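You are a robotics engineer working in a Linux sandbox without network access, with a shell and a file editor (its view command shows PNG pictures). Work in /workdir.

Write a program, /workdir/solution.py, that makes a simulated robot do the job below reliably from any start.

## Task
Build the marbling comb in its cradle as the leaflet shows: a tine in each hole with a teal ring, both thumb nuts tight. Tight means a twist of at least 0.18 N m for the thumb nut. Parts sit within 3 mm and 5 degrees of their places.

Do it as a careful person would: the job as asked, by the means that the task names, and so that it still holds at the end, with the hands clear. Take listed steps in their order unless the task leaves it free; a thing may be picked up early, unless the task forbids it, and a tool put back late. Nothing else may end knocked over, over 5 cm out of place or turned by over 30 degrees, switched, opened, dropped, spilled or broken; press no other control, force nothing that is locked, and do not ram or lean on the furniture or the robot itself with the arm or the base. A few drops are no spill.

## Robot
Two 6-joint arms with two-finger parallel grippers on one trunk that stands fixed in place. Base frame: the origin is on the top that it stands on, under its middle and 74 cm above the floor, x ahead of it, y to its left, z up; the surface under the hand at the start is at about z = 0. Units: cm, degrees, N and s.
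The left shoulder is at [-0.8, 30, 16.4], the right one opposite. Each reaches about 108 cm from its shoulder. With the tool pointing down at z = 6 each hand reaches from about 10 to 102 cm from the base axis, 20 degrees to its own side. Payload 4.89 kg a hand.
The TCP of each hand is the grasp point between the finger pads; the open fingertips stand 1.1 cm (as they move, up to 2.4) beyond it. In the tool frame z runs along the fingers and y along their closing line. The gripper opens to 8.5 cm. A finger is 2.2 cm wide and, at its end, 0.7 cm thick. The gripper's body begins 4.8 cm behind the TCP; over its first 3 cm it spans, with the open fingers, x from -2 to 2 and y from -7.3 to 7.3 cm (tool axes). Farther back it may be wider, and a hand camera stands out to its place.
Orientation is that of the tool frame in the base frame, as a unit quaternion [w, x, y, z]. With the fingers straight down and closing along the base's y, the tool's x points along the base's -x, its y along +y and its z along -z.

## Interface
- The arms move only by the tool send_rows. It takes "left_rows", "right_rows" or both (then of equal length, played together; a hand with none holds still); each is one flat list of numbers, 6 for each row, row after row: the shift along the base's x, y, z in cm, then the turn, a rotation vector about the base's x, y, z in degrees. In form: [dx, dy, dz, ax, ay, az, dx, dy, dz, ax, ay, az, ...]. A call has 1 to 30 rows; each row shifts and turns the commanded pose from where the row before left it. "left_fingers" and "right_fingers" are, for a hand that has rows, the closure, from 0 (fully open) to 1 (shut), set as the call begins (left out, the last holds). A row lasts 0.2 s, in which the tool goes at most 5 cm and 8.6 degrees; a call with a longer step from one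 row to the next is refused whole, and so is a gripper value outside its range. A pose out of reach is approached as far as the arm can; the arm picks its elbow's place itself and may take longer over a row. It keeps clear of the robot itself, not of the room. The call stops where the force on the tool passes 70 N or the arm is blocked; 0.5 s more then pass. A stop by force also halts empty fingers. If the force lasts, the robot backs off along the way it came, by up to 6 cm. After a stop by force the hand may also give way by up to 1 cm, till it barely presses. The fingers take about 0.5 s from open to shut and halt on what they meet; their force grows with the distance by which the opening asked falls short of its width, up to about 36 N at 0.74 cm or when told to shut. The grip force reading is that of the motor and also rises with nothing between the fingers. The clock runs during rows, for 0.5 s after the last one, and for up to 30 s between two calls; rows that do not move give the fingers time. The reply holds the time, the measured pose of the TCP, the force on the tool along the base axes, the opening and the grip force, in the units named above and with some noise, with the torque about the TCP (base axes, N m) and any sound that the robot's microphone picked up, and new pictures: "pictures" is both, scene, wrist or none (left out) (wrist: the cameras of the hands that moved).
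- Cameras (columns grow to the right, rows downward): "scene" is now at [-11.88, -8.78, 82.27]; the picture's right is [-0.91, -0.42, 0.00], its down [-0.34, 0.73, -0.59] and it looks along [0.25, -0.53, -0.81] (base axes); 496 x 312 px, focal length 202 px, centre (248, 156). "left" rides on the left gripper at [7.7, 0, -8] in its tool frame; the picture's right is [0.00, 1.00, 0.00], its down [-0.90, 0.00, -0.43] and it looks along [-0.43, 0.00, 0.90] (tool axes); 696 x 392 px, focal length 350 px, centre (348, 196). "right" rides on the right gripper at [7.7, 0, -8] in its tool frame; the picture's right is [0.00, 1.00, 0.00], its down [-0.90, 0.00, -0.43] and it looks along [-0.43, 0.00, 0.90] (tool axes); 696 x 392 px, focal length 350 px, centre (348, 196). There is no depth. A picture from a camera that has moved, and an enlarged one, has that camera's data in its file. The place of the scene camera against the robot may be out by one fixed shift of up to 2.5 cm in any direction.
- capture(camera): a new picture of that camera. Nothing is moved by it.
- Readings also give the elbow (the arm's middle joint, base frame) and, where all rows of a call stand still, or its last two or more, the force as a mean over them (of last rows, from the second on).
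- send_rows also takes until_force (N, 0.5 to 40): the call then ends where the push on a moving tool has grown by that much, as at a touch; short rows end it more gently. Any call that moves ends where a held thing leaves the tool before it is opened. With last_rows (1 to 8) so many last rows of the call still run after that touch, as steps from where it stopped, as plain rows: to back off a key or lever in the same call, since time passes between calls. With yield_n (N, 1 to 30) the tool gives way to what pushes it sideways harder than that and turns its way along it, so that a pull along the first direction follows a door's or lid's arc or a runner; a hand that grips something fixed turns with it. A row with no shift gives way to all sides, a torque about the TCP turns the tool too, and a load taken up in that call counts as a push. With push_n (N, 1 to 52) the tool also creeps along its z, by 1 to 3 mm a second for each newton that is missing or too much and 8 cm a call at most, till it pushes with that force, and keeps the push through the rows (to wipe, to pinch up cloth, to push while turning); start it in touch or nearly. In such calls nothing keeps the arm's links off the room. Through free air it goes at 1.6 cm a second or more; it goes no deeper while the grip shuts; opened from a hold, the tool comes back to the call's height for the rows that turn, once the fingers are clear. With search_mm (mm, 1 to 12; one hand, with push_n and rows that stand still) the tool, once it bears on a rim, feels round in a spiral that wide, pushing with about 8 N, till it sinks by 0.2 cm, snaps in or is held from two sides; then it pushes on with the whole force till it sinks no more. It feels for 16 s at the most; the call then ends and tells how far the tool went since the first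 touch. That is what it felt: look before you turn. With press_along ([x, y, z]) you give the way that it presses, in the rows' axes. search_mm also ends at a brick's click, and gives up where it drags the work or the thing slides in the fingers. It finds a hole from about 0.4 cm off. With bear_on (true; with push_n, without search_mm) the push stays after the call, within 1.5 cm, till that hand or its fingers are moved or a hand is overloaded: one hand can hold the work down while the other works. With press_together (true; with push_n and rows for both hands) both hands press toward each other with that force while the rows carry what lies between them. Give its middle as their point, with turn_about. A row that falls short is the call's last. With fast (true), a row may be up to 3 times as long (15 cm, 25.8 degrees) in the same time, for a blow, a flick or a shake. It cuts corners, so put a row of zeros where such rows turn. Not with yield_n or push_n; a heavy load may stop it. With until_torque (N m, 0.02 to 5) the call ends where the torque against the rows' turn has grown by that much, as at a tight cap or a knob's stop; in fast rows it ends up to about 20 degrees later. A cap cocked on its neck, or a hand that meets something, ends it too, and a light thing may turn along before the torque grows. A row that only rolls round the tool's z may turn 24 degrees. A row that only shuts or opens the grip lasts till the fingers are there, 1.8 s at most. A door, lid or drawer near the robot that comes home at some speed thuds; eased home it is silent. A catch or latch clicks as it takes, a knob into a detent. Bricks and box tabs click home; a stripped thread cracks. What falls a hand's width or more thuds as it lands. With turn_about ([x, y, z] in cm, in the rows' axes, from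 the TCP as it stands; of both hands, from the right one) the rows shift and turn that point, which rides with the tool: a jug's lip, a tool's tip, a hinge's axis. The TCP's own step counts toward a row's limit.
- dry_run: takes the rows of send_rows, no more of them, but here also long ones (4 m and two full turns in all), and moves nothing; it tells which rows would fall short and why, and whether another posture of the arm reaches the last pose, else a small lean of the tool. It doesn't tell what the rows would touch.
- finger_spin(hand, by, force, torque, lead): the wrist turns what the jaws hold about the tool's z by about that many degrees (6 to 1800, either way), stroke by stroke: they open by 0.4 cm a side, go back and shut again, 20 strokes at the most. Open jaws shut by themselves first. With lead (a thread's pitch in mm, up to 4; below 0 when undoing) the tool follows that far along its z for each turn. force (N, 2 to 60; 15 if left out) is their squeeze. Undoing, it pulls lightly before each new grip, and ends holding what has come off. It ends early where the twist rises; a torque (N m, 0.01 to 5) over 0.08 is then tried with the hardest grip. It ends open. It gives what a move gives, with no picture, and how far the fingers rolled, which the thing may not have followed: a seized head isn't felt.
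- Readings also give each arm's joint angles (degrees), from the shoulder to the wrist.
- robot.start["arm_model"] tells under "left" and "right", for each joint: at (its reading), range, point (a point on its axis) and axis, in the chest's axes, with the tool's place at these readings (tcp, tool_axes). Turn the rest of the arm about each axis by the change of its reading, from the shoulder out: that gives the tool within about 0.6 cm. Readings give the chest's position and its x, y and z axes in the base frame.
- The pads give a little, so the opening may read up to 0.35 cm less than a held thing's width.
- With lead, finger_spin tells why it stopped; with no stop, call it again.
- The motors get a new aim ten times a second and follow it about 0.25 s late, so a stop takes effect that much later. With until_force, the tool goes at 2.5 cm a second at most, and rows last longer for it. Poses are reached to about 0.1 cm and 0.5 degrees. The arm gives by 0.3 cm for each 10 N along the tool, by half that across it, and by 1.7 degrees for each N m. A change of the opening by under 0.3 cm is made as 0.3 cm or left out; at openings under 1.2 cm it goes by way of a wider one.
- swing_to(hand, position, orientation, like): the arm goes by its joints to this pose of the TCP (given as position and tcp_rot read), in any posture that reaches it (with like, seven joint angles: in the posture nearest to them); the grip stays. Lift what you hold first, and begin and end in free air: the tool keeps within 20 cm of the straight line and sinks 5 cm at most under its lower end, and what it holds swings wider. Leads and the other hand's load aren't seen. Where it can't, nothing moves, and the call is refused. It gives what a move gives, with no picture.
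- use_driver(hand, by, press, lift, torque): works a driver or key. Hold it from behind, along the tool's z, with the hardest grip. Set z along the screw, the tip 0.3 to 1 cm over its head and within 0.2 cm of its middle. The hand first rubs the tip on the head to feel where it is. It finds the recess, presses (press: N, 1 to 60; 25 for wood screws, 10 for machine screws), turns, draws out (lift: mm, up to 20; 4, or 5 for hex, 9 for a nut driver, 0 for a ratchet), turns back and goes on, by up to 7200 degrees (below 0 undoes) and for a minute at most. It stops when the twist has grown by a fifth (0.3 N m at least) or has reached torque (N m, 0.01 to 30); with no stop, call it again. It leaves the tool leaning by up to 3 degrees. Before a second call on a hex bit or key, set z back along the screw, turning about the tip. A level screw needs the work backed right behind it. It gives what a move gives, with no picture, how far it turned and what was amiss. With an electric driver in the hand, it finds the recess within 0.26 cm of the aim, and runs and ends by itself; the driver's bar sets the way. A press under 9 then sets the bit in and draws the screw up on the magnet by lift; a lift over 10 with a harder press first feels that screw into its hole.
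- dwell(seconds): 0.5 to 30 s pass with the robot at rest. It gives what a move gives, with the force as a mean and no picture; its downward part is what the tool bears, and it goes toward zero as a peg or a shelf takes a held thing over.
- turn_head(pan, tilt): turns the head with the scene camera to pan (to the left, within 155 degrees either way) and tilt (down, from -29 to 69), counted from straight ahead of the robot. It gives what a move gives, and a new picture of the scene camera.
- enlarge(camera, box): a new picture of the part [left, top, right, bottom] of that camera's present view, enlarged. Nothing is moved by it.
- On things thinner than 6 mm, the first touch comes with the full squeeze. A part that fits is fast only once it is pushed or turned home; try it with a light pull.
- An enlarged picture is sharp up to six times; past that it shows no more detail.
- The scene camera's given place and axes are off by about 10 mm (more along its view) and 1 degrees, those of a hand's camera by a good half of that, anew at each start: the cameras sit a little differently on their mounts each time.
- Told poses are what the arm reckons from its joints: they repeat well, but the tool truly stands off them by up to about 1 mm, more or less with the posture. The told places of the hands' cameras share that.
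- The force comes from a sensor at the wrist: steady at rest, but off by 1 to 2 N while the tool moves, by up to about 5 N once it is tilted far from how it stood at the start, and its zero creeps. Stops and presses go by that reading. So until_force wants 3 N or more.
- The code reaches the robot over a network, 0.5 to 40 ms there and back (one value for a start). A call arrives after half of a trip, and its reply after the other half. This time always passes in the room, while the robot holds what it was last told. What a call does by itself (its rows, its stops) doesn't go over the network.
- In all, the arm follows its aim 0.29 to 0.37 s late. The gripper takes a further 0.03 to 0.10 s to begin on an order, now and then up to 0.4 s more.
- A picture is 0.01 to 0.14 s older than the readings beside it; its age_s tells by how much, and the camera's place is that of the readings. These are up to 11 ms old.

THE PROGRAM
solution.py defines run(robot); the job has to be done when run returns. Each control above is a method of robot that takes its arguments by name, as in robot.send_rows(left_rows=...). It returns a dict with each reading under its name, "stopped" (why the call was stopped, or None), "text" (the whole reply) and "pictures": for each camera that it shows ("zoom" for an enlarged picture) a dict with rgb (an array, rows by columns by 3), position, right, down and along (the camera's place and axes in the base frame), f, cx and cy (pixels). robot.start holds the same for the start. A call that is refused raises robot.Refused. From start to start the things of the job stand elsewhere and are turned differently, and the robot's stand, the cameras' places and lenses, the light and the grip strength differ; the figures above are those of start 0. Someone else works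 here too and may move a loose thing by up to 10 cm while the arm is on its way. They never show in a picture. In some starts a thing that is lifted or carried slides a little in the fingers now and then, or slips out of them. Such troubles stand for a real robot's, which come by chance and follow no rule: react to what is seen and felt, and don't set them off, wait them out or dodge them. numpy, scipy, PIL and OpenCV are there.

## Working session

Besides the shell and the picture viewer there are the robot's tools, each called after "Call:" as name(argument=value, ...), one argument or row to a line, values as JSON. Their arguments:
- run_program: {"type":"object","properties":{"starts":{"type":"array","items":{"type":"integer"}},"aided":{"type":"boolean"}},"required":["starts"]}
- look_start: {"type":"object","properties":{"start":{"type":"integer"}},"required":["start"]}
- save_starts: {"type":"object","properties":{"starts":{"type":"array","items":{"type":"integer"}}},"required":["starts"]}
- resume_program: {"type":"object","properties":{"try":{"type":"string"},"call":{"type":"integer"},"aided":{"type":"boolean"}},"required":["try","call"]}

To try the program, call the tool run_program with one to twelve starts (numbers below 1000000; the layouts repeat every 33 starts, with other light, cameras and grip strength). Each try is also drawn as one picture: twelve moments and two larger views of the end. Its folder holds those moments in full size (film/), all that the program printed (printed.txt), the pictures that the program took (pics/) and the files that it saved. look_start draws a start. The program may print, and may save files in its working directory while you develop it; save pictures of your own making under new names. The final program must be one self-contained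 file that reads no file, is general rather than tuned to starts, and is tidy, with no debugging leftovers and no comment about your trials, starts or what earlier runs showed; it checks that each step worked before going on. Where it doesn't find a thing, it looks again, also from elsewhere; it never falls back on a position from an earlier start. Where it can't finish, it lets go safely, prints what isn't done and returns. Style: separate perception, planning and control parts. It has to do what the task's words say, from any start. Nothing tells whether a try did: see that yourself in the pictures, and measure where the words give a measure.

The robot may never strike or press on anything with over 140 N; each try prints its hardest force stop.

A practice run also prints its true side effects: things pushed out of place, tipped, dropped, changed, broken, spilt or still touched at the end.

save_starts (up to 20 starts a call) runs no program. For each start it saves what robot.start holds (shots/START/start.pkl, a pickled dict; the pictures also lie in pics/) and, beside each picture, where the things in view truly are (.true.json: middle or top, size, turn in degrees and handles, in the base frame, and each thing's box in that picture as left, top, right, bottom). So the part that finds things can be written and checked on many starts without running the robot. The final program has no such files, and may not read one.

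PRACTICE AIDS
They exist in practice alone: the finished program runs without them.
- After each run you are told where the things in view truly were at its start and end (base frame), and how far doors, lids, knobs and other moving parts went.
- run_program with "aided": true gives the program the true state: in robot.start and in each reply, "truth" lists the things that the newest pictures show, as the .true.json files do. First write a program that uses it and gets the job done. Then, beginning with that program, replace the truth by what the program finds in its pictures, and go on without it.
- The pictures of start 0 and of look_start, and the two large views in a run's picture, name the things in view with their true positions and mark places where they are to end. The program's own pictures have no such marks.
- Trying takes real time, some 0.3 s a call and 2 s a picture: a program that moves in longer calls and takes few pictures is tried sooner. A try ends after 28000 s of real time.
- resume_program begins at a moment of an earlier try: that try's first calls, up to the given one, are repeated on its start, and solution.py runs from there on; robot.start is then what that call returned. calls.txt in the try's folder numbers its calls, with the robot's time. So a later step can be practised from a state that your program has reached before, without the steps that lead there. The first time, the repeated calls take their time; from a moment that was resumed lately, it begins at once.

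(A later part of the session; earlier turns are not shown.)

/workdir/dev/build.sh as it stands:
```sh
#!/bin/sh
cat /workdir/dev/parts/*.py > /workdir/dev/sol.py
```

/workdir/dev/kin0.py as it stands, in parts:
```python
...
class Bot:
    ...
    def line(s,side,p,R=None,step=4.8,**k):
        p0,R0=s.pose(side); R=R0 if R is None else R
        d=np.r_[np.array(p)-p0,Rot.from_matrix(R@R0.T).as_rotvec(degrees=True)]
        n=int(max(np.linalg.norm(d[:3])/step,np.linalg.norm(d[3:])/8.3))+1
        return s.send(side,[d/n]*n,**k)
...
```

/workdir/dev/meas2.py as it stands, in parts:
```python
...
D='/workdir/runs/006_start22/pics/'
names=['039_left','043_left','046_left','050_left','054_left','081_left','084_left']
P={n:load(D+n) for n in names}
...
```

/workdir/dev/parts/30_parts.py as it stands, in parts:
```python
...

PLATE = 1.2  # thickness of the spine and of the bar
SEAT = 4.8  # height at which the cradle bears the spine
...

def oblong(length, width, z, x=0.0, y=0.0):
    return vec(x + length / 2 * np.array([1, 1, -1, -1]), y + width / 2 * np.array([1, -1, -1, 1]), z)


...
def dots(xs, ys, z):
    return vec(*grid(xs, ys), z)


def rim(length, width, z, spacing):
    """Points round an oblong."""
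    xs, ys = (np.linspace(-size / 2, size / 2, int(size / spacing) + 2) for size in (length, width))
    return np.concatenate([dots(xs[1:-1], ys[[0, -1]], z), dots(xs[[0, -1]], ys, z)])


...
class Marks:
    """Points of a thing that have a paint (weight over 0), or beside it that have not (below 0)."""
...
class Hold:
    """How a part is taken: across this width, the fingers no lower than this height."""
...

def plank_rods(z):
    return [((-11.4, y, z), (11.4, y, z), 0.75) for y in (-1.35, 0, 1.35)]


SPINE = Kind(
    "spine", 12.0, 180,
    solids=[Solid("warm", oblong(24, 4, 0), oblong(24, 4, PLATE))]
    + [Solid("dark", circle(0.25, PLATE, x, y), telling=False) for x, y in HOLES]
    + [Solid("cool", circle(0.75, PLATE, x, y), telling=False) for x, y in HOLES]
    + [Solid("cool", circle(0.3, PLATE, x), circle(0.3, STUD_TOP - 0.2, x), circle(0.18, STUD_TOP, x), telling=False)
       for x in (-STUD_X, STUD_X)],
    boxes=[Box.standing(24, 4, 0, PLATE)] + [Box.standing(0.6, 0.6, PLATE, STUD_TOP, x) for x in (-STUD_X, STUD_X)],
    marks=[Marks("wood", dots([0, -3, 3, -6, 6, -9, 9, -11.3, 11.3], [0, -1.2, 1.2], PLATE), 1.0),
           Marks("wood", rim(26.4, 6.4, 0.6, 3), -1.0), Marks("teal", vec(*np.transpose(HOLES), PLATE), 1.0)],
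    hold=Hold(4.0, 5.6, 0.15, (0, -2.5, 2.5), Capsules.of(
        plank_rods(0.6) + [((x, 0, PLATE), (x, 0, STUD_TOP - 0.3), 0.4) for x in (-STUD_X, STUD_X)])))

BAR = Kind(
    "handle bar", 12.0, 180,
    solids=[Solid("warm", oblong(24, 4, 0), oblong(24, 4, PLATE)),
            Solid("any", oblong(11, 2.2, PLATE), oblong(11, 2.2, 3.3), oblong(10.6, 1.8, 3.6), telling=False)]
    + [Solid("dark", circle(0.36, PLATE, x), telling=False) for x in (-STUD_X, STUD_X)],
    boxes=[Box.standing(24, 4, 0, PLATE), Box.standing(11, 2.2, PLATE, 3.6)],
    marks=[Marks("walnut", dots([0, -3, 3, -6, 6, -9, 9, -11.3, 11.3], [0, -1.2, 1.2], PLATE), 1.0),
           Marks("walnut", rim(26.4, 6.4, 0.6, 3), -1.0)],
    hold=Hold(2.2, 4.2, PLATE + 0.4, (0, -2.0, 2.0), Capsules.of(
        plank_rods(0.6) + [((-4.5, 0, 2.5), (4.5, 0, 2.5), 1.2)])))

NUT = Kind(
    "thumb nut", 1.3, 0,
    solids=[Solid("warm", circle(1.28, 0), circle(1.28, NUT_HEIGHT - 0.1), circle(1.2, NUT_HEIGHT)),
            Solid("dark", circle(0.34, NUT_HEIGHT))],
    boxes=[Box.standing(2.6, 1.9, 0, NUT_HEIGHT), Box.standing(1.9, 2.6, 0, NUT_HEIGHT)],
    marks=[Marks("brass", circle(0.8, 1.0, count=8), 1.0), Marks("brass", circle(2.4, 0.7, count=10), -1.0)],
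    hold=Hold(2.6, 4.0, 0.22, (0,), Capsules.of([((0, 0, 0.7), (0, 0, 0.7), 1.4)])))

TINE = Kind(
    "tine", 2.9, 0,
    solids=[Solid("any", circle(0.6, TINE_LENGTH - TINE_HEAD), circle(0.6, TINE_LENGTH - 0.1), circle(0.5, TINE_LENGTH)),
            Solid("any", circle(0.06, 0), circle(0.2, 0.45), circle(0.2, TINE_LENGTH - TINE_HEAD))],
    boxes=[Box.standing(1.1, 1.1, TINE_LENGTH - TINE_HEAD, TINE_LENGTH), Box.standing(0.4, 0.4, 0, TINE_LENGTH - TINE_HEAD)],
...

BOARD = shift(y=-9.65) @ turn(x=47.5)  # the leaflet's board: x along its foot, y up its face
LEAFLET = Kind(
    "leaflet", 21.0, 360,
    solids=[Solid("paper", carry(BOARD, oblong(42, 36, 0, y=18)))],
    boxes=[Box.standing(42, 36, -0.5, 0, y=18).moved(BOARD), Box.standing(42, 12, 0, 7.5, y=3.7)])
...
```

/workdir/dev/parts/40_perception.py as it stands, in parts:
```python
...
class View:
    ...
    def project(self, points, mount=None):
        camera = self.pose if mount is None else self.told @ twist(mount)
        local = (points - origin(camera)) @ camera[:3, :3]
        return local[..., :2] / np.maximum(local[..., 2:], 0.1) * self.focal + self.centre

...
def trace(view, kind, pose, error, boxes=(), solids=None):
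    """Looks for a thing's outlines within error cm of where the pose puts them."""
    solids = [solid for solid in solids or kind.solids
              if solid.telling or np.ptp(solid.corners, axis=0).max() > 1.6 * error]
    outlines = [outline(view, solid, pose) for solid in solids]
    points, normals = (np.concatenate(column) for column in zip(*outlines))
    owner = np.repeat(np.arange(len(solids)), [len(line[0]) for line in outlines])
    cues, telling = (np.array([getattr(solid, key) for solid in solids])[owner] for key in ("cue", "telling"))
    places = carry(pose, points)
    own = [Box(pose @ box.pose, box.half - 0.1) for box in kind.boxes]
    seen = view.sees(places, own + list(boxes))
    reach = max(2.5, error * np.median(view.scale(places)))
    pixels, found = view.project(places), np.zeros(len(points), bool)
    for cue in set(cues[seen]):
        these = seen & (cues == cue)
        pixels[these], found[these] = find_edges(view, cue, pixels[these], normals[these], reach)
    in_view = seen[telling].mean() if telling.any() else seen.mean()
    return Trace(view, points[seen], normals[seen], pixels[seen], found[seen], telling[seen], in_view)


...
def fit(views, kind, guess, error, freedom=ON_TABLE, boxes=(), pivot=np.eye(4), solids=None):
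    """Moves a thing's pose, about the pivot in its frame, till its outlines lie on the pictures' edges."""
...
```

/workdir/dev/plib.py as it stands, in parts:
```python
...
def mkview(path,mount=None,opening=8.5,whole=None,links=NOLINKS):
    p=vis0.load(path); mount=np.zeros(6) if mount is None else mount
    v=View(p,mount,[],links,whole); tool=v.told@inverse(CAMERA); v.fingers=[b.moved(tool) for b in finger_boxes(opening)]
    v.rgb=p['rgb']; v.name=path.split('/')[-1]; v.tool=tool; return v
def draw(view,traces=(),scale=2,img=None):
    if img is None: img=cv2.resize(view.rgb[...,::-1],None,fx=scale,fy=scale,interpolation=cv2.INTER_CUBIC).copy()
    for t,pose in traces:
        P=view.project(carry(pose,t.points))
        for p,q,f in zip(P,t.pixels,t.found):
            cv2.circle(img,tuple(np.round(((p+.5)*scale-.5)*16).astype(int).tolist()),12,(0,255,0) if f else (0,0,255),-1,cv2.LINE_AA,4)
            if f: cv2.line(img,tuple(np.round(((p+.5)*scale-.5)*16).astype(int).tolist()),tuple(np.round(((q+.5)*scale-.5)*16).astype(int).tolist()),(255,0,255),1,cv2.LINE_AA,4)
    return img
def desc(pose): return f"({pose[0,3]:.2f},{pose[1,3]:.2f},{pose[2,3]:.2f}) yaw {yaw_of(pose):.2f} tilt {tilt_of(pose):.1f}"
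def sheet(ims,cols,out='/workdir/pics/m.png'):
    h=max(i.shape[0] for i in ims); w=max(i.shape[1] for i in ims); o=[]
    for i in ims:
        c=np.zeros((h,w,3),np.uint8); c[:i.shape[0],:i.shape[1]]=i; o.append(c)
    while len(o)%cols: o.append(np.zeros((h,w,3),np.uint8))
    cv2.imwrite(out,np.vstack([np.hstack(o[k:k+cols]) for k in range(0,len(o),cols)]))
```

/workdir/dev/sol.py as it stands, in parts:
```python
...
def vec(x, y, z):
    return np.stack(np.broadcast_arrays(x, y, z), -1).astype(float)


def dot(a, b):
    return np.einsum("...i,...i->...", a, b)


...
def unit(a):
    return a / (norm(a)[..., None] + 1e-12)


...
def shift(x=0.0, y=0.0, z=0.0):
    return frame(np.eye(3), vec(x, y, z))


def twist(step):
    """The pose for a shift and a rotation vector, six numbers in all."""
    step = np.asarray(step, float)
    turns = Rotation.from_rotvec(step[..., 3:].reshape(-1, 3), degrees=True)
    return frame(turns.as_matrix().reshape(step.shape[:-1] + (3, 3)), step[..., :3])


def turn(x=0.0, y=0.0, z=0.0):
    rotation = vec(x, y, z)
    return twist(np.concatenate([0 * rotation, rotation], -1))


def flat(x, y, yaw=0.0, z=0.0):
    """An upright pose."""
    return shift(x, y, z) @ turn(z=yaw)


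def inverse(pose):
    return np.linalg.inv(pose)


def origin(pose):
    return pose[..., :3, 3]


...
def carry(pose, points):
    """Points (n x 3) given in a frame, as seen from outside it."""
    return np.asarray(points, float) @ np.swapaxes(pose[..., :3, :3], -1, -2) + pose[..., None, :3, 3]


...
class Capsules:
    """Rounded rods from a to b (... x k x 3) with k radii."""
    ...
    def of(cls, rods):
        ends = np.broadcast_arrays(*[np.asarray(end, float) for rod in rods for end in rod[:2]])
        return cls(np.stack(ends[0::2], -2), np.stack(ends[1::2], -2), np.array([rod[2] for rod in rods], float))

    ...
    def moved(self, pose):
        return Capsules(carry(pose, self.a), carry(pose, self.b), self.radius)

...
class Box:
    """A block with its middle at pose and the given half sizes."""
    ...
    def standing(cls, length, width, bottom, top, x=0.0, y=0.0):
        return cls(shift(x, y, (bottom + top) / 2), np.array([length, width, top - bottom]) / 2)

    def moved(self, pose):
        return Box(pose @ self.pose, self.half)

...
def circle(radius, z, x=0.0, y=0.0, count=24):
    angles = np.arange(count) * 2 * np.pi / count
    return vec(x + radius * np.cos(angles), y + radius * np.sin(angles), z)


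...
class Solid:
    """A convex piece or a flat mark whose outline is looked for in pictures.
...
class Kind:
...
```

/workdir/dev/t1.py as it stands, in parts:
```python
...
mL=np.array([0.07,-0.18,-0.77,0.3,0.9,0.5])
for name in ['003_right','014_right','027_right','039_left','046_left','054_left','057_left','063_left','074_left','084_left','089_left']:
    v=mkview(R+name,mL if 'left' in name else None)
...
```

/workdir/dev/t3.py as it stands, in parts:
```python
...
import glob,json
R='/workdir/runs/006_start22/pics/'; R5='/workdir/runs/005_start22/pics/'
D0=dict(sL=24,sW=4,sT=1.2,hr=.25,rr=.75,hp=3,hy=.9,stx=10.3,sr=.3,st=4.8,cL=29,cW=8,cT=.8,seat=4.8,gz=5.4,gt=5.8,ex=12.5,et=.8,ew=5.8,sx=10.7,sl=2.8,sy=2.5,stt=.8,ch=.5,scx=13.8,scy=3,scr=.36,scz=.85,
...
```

View /workdir/pics/m.png

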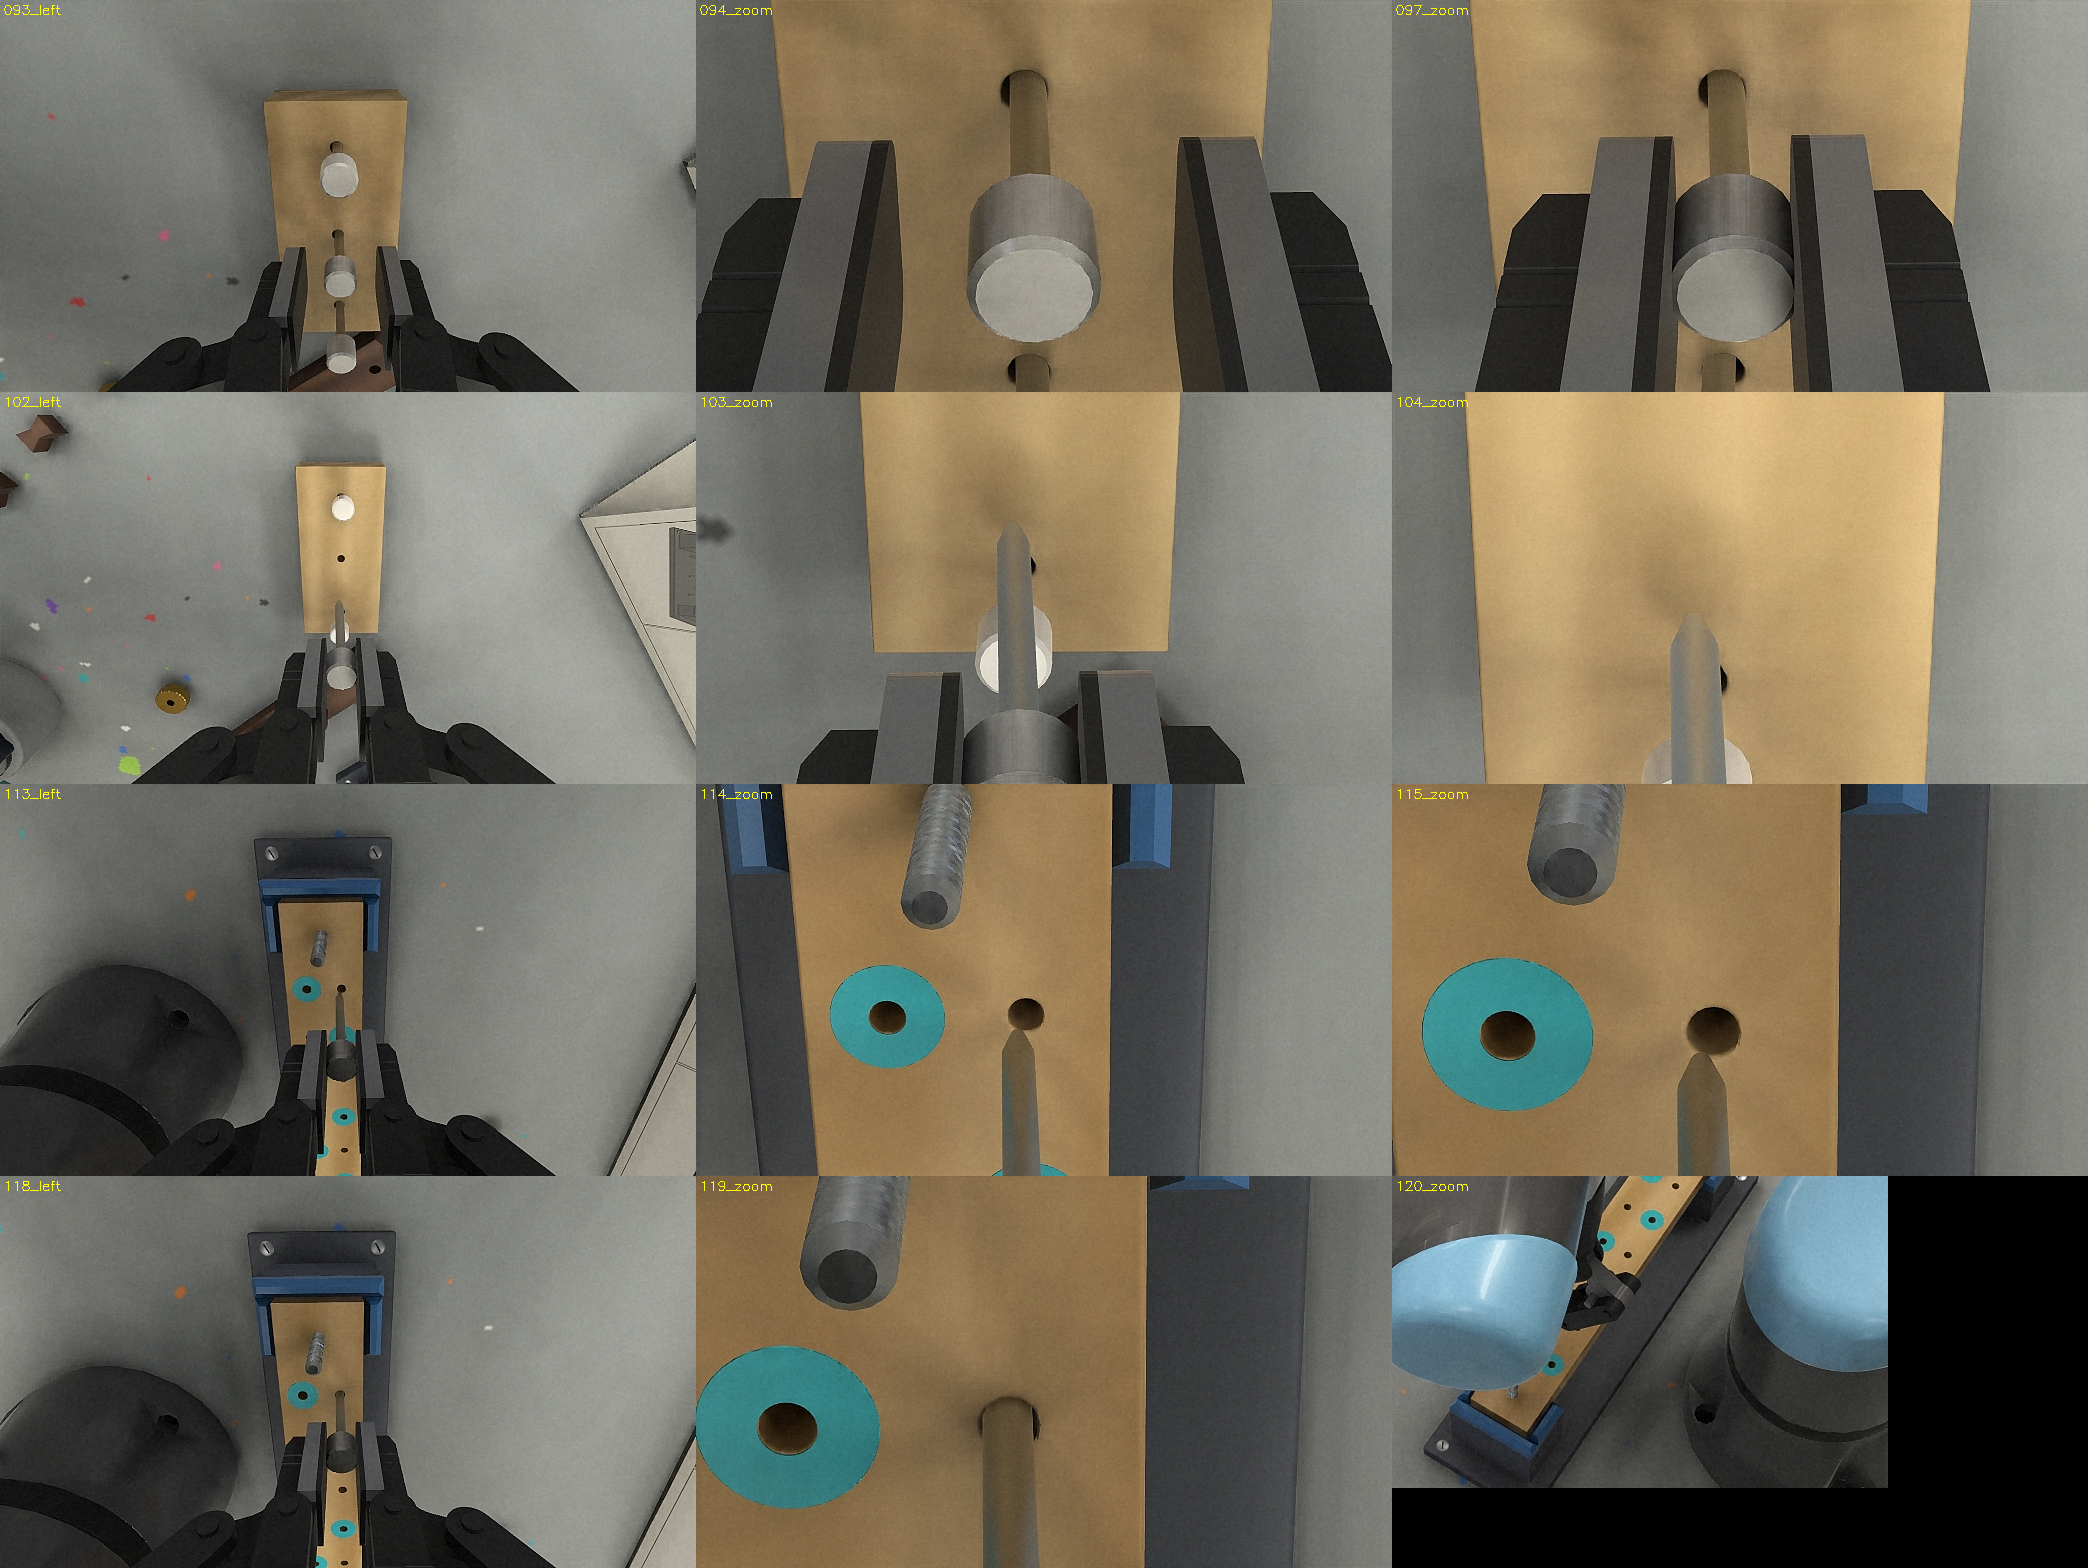

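```bash
cd /workdir/dev; cat > t4.py <<'EOF'
from plib import *
R='/workdir/runs/009_start22/pics/'
m=np.array([0.08,-0.208,-0.666,0.317,0.898,0.492])
D0=dict(hr=.6,hh=1.0,hc=.1,tr=.5,sr=.2,ch=.55,pr=.05)
def solids(d):
    d=type('D',(),d)
    return [Solid("any",circle(d.hr,5.8-d.hh),circle(d.hr,5.8-d.hc),circle(d.tr,5.8)),Solid("any",circle(d.tr,5.8)),Solid("any",circle(d.pr,0),circle(d.sr,d.ch),circle(d.sr,5.8-d.hh))]
K=Kind('t',2.9,0,solids(D0),[Box.standing(.9,.9,4.8,5.8)])
views=[]
for w,zs in(('096_left',['097_zoom']),('102_left',['103_zoom','104_zoom']),('113_left',['114_zoom','115_zoom'])):
    v=mkview(R+w,m,1.2); views+=[v]+[mkview(R+z,m,1.2,whole=v) for z in zs]
for v in views:
    T=inverse(v.tool); v.told=T@v.told; v.fingers=[b.moved(T) for b in v.fingers]; v.links=Capsules.of([((100,0,0),(100,0,1),1)])
G=shift(0,0,7.08)@turn(y=180)
def hull_dist(px,q):
    h=cv2.convexHull(px.astype(np.float32),returnPoints=False).ravel(); a=px[h]; b=np.roll(a,-1,0); n=unit((b-a)[:,::-1]*[1,-1]); n*=np.sign(dot(n,a-a.mean(0)))[:,None]
    return (q@n.T-dot(a,n)).max(1)
keys=list(D0); x=np.r_[np.zeros(6),[D0[k] for k in keys]]; x0=x.copy()
def un(x): return G@shift(z=5.3)@twist(x[:6])@shift(z=-5.3),solids(dict(zip(keys,x[6:])))
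for err in(.25,.15,.08,.05):
    P,S=un(x); obs=[]
    for v in views:
        if v.focal<400: continue
        for j,sd in enumerate(S):
            if j==2 and v.name[:3]=='097': continue
            t=trace(v,K,P,err,[],[sd])
            if t.found.sum()>3: obs.append((v,j,t.pixels[t.found]))
    def res(x):
        P,S=un(x); return np.r_[np.concatenate([hull_dist(v.project(carry(P,S[j].corners)),q) for v,j,q in obs]),(x-x0)*np.r_[5,5,100,.3,.3,10,[3]*len(keys)]]
    for it in range(4):
        r=res(x); J=np.stack([(res(x+1e-4*e)-r)/1e-4 for e in np.eye(len(x))],1); w=1/(1+(r/(err*15))**2); w[-len(x):]=1
        x=x-np.linalg.solve((J.T*w)@J+1e-3*np.eye(len(x)),(J.T*w)@r)
    print(err,np.median(abs(res(x))),x[:6],dict(zip(keys,x[6:].round(3).tolist())),origin(un(x)[0]))
P,S=un(x); sheet([draw(v,[(trace(v,K,P,.05,[],S),P)],1) for v in views if v.focal>400],2)
EOF
python t4.py
```

```text
0.25 0.46290898339597675 [-0.073  0.021 -0.001 -1.169  0.057 -0.032] {'hr': 0.556, 'hh': 1.07, 'hc': 0.104, 'tr': 0.523, 'sr': 0.201, 'ch': 0.526, 'pr': 0.086} [ 0.078 -0.087  7.08 ]
0.15 0.4373754549670821 [-0.069  0.021 -0.001 -1.18   0.096 -0.014] {'hr': 0.557, 'hh': 1.072, 'hc': 0.525, 'tr': 0.519, 'sr': 0.2, 'ch': 0.524, 'pr': 0.087} [ 0.078 -0.088  7.08 ]
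0.08 0.41530593297852647 [-0.069  0.021 -0.    -1.174  0.117 -0.008] {'hr': 0.557, 'hh': 1.071, 'hc': 0.521, 'tr': 0.517, 'sr': 0.2, 'ch': 0.522, 'pr': 0.083} [ 0.08  -0.088  7.079]
0.05 0.39227543420440725 [-0.069  0.02   0.    -1.168  0.027 -0.006] {'hr': 0.557, 'hh': 1.072, 'hc': 0.513, 'tr': 0.516, 'sr': 0.2, 'ch': 0.509, 'pr': 0.089} [ 0.071 -0.088  7.079]
```

View /workdir/pics/m.png

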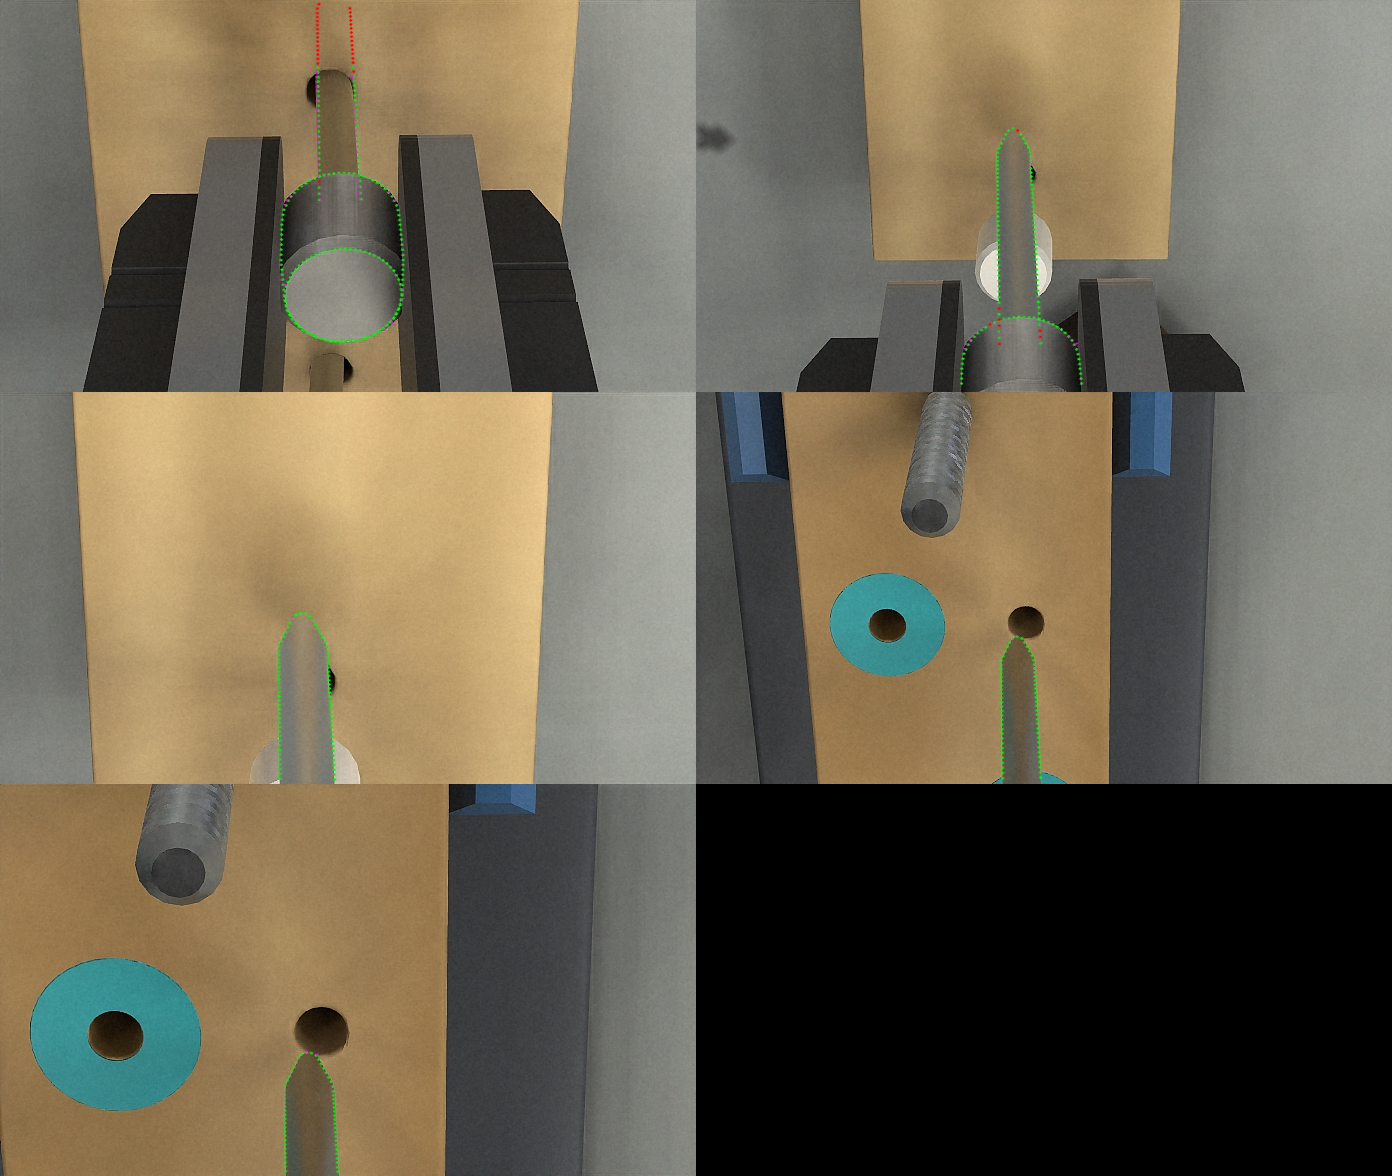

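```bash
cd /workdir/dev; python - <<'EOF'
p='parts/30_parts.py'; s=open(p).read()
head=s[:s.index('PLATE = 1.2')]
mid=s[s.index('def oblong'):s.index('def plank_rods')]
new=head+'''SEAT_HEIGHT, GUIDE_HEIGHT = 4.8, 1.0  # the cradle bears the spine at this height, between guides
SPINE_TOP, BAR_TOP = 1.4, 1.2
STUD_X, STUD_TOP = 10.4, 4.8
SHANK, TINE_TOP = 4.8, 5.8
HOLDER_FLOOR, HOLDER_TOP = 0.4, 2.8
NUT_TOP = 1.4
NUT_CATCH = 0.6  # how far a nut slips over its stud before the thread begins
PITCH = 0.1
HOLES = [(x, y) for x in np.arange(-7.5, 8, 3) for y in (-0.9, 0.9)]
HOLDER_HOLES = [(x, 0.0) for x in (-4.0, 0.0, 4.0)]
STUDS = (-STUD_X, STUD_X)


'''+mid+'''def plank_rods(z):
    return [((-11.4, y, z), (11.4, y, z), z + 0.1) for y in (-1.35, 0, 1.35)]


PLANK_DOTS = [0, -3, 3, -6, 6, -9, 9, -11.3, 11.3], [0, -1.2, 1.2]

SPINE = Kind(
    "spine", 12.0, 180,
    solids=[Solid("warm", oblong(24, 4, 0), oblong(24, 4, SPINE_TOP))]
    + [Solid("dark", circle(0.22, SPINE_TOP, x, y), telling=False) for x, y in HOLES]
    + [Solid("cool", circle(0.74, SPINE_TOP, x, y), telling=False) for x, y in HOLES]
    + [Solid("cool", circle(0.3, SPINE_TOP, x), circle(0.3, STUD_TOP - 0.15, x), circle(0.18, STUD_TOP, x),
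             telling=False) for x in STUDS],
    boxes=[Box.standing(24, 4, 0, SPINE_TOP)] + [Box.standing(0.6, 0.6, SPINE_TOP, STUD_TOP, x) for x in STUDS],
    marks=[Marks("wood", dots(*PLANK_DOTS, SPINE_TOP), 1.0), Marks("wood", rim(26.4, 6.4, 0.7, 3), -1.0),
           Marks("teal", vec(*np.transpose(HOLES), SPINE_TOP), 1.0)],
    hold=Hold(4.0, 5.6, 0.25, (0, -2.5, 2.5), Capsules.of(
        plank_rods(SPINE_TOP / 2) + [((x, 0, SPINE_TOP), (x, 0, STUD_TOP - 0.3), 0.4) for x in STUDS])))

BAR = Kind(
    "handle bar", 12.0, 180,
    solids=[Solid("warm", oblong(24, 4, 0), oblong(24, 4, BAR_TOP)),
            Solid("any", oblong(10.8, 2.2, BAR_TOP), oblong(10.8, 2.2, 3.3), oblong(10.2, 1.6, 3.6), telling=False)]
    + [Solid("dark", circle(0.36, BAR_TOP, x), telling=False) for x in STUDS],
    boxes=[Box.standing(24, 4, 0, BAR_TOP), Box.standing(10.8, 2.2, BAR_TOP, 3.6)],
    marks=[Marks("walnut", dots(*PLANK_DOTS, BAR_TOP), 1.0), Marks("walnut", rim(26.4, 6.4, 0.6, 3), -1.0)],
    hold=Hold(2.2, 4.2, BAR_TOP + 0.4, (0, -2.0, 2.0), Capsules.of(
        plank_rods(BAR_TOP / 2) + [((-4.4, 0, 2.5), (4.4, 0, 2.5), 1.2)])))

NUT = Kind(
    "thumb nut", 1.3, 0,
    solids=[Solid("warm", circle(1.29, 0), circle(1.29, NUT_TOP - 0.1), circle(1.2, NUT_TOP)),
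            Solid("dark", circle(0.34, NUT_TOP))],
    boxes=[Box.standing(2.5, 2.5, 0, NUT_TOP)],
    marks=[Marks("brass", circle(0.8, 1.0, count=8), 1.0), Marks("brass", circle(2.4, 0.7, count=10), -1.0)],
    hold=Hold(2.6, 4.0, 0.22, (0,), Capsules.of([((0, 0, 0.7), (0, 0, 0.7), 1.4)])))

TINE = Kind(
    "tine", 2.9, 0,
    solids=[Solid("any", circle(0.6, SHANK), circle(0.6, TINE_TOP - 0.1), circle(0.5, TINE_TOP)),
            Solid("any", circle(0.08, 0), circle(0.2, 0.5), circle(0.2, SHANK)),
            Solid("any", circle(0.51, TINE_TOP), telling=False)],
    boxes=[Box.standing(1.15, 1.15, SHANK, TINE_TOP), Box.standing(0.4, 0.4, 0, SHANK)],
    hold=Hold(1.2, 2.6, SHANK - 0.1, (0,), Capsules.of([((0, 0, 0.3), (0, 0, TINE_TOP - 0.5), 0.4)])))

HOLDER = Kind(
    "tine holder", 5.8, 180,
    solids=[Solid("warm", oblong(11.6, 5.4, 0), oblong(11.6, 5.4, HOLDER_TOP))],
    boxes=[Box.standing(11.6, 5.4, 0, HOLDER_TOP)],
    marks=[Marks("wood", dots([-2, 2, -5, 5], [0, -1.9, 1.9], HOLDER_TOP), 1.0),
           Marks("wood", rim(14.6, 8.4, 1.4, 2.5), -1.0)])

GUIDES = [guide for s in (-1, 1) for guide in (
    (0.8, 5.8, s * 12.45, 0), (2.8, 0.8, s * 10.6, -2.45), (2.8, 0.8, s * 10.6, 2.45))]
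CRADLE = Kind(
    "cradle", 14.5, 180,
    solids=[Solid("dark", oblong(28.95, 8, 0), oblong(28.95, 8, 0.95))]
    + [Solid("cool", oblong(length, width, SEAT_HEIGHT, x, y), oblong(length, width, SEAT_HEIGHT + 0.55, x, y),
             oblong(length - 0.5, width - 0.5, SEAT_HEIGHT + GUIDE_HEIGHT, x, y)) for length, width, x, y in GUIDES]
    + [Solid("light", circle(0.36, 1.0, x, y), telling=False) for x in (-13.72, 13.72) for y in (-3, 3)],
    boxes=[Box.standing(29, 8, 0, 1.0)] + [Box.standing(3.6, 5.8, 1.0, SEAT_HEIGHT, x) for x in (-11.05, 11.05)]
    + [Box.standing(length, width, SEAT_HEIGHT, SEAT_HEIGHT + GUIDE_HEIGHT, x, y) for length, width, x, y in GUIDES],
    marks=[Marks("slate", dots([0, -4, 4, -8, 8, -13, 13], [0, -3, 3], 1.0), 1.0),
           Marks("slate", rim(32, 11, 0.4, 4), -1.0),
           Marks("blue", np.concatenate([dots([-12.45, 12.45], [-2, 0, 2], 5.4),
                                         dots([-11.2, -10, 10, 11.2], [-2.45, 2.45], 5.4)]), 1.0)])

'''+s[s.index('BOARD = shift'):]
open(p,'w').write(new)
p='parts/40_perception.py'; s=open(p).read()
s=s.replace("own = [Box(pose @ box.pose, box.half - 0.1) for box in kind.boxes]","own = [Box(pose @ box.pose, box.half * (1 if kind.period else [0.85, 0.85, 1]) - 0.1) for box in kind.boxes]")
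open(p,'w').write(s)
EOF
sh build.sh; cat > t5.py <<'EOF'
from plib import *
R='/workdir/runs/006_start22/pics/'
m=np.array([0.08,-0.208,-0.666,0.317,0.898,0.492])
ims=[]
P=flat(56.4,-37.8,-90)
for n in('081_left','084_left','054_left','089_left'):
    v=mkview(R+n,m); print(n,v.table)
    f=fit([v],LEAFLET,P,2.0); print(desc(f.pose),f.shown,f.in_view)
    u,w=np.meshgrid(np.arange(-23,23,1/15),np.arange(38,-2,-1/15))
    px=v.project(carry(P@BOARD,vec(u,w,0).reshape(-1,3))).reshape(u.shape+(2,)).astype('f4')
    im=cv2.remap(v.rgb[...,::-1],px[...,0],px[...,1],cv2.INTER_LINEAR).copy()
    for a in range(-20,21,5): cv2.putText(im,str(a),((a+23)*15-5,595),0,.4,(0,0,255)); cv2.line(im,((a+23)*15,560),((a+23)*15,580),(0,0,255))
    for a in range(0,37,5): cv2.putText(im,str(a),(2,(38-a)*15+4),0,.4,(0,0,255)); cv2.line(im,(20,(38-a)*15),(40,(38-a)*15),(0,0,255))
    ims.append(im)
sheet(ims,2)
EOF
python t5.py
```

```text
081_left (np.float32(5.1310596), array([-0.007, -0.051], dtype=float32))
(57.01,-38.41,0.00) yaw -90.47 tilt 0.0 0.4696969696969697 0.825
084_left (np.float32(5.0941944), array([ 0.002, -0.064], dtype=float32))
(56.84,-39.04,-0.00) yaw -90.42 tilt 0.0 0.3835616438356164 0.9125
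054_left (np.float32(5.017256), array([-0.011, -0.048], dtype=float32))
(56.92,-37.52,0.00) yaw -90.41 tilt 0.0 0.7169811320754716 0.33125
089_left (np.float32(5.013949), array([-0.001, -0.062], dtype=float32))
(56.33,-39.39,0.00) yaw -90.43 tilt 0.0 0.38461538461538464 0.65
```

View /workdir/pics/m.png

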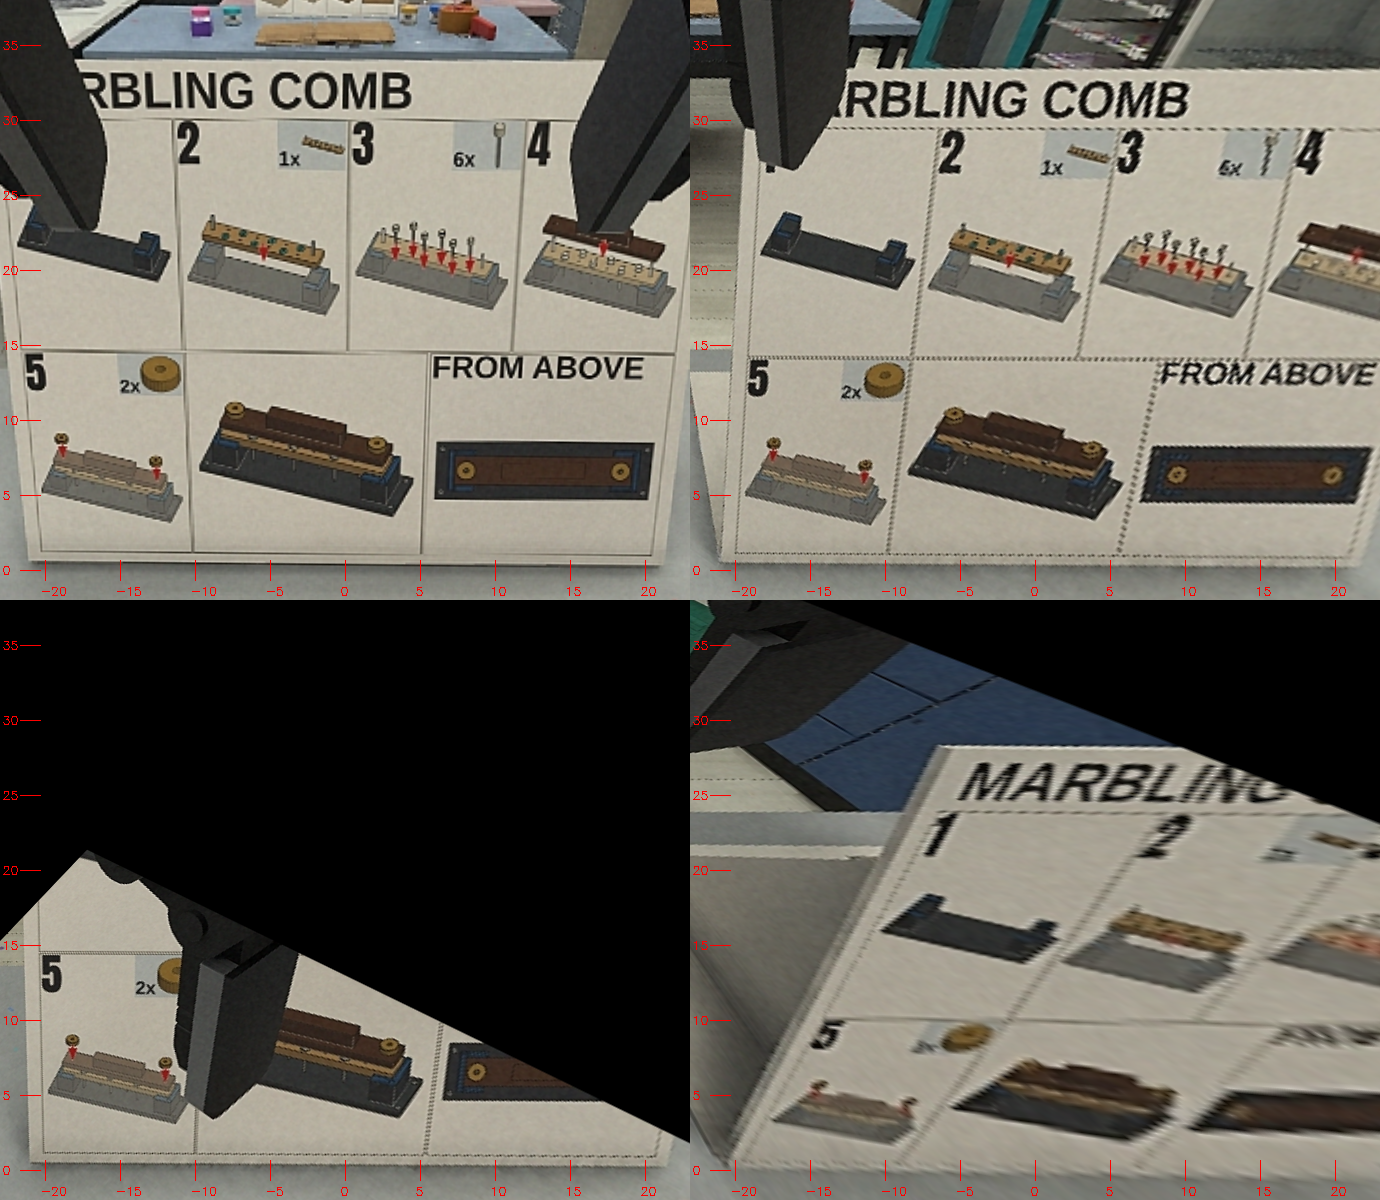

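```bash
cd /workdir/dev; cat > t5.py <<'EOF'
from plib import *
R='/workdir/runs/006_start22/pics/'
m=np.array([0.08,-0.208,-0.666,0.317,0.898,0.492])
P=flat(56.4,-37.8,-90)
V=[mkview(R+n,m) for n in('081_left','084_left','054_left','089_left')]
def rect(v,B,img,u,w):
    px=v.project(carry(P@B,vec(u,w,0).reshape(-1,3))).reshape(u.shape+(2,)).astype('f4')
    return cv2.remap(img,px[...,0],px[...,1],cv2.INTER_LINEAR)
u,w=np.meshgrid(np.arange(-19,10,1/5),np.arange(2,20,1/5)); best=[]
for a in np.arange(56,70,.5):
  for y0 in np.arange(-10.2,-8.8,.1):
    B=shift(y=y0)@turn(x=a); I=[rect(v,B,v.light,u,w).ravel() for v in (V[0],V[1],V[3])]; best.append((np.corrcoef(I).sum(),a,y0))
print(sorted(best)[-3:]); _,a,y0=max(best); B=shift(y=y0)@turn(x=a); ims=[]
for v in V:
    u,w=np.meshgrid(np.arange(-23,23,1/15),np.arange(38,-2,-1/15)); im=rect(v,B,v.rgb[...,::-1],u,w).copy()
    for a in range(-20,21,5): cv2.putText(im,str(a),((a+23)*15-5,595),0,.4,(0,0,255)); cv2.line(im,((a+23)*15,560),((a+23)*15,580),(0,0,255))
    for a in range(0,37,5): cv2.putText(im,str(a),(2,(38-a)*15+4),0,.4,(0,0,255)); cv2.line(im,(20,(38-a)*15),(40,(38-a)*15),(0,0,255))
    ims.append(im)
sheet(ims,2)
EOF
python t5.py
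```

```text
[(np.float64(8.718079861549295), np.float64(60.5), np.float64(-9.8)), (np.float64(8.740391059936483), np.float64(59.5), np.float64(-10.0)), (np.float64(8.75302957241819), np.float64(60.0), np.float64(-9.9))]
```

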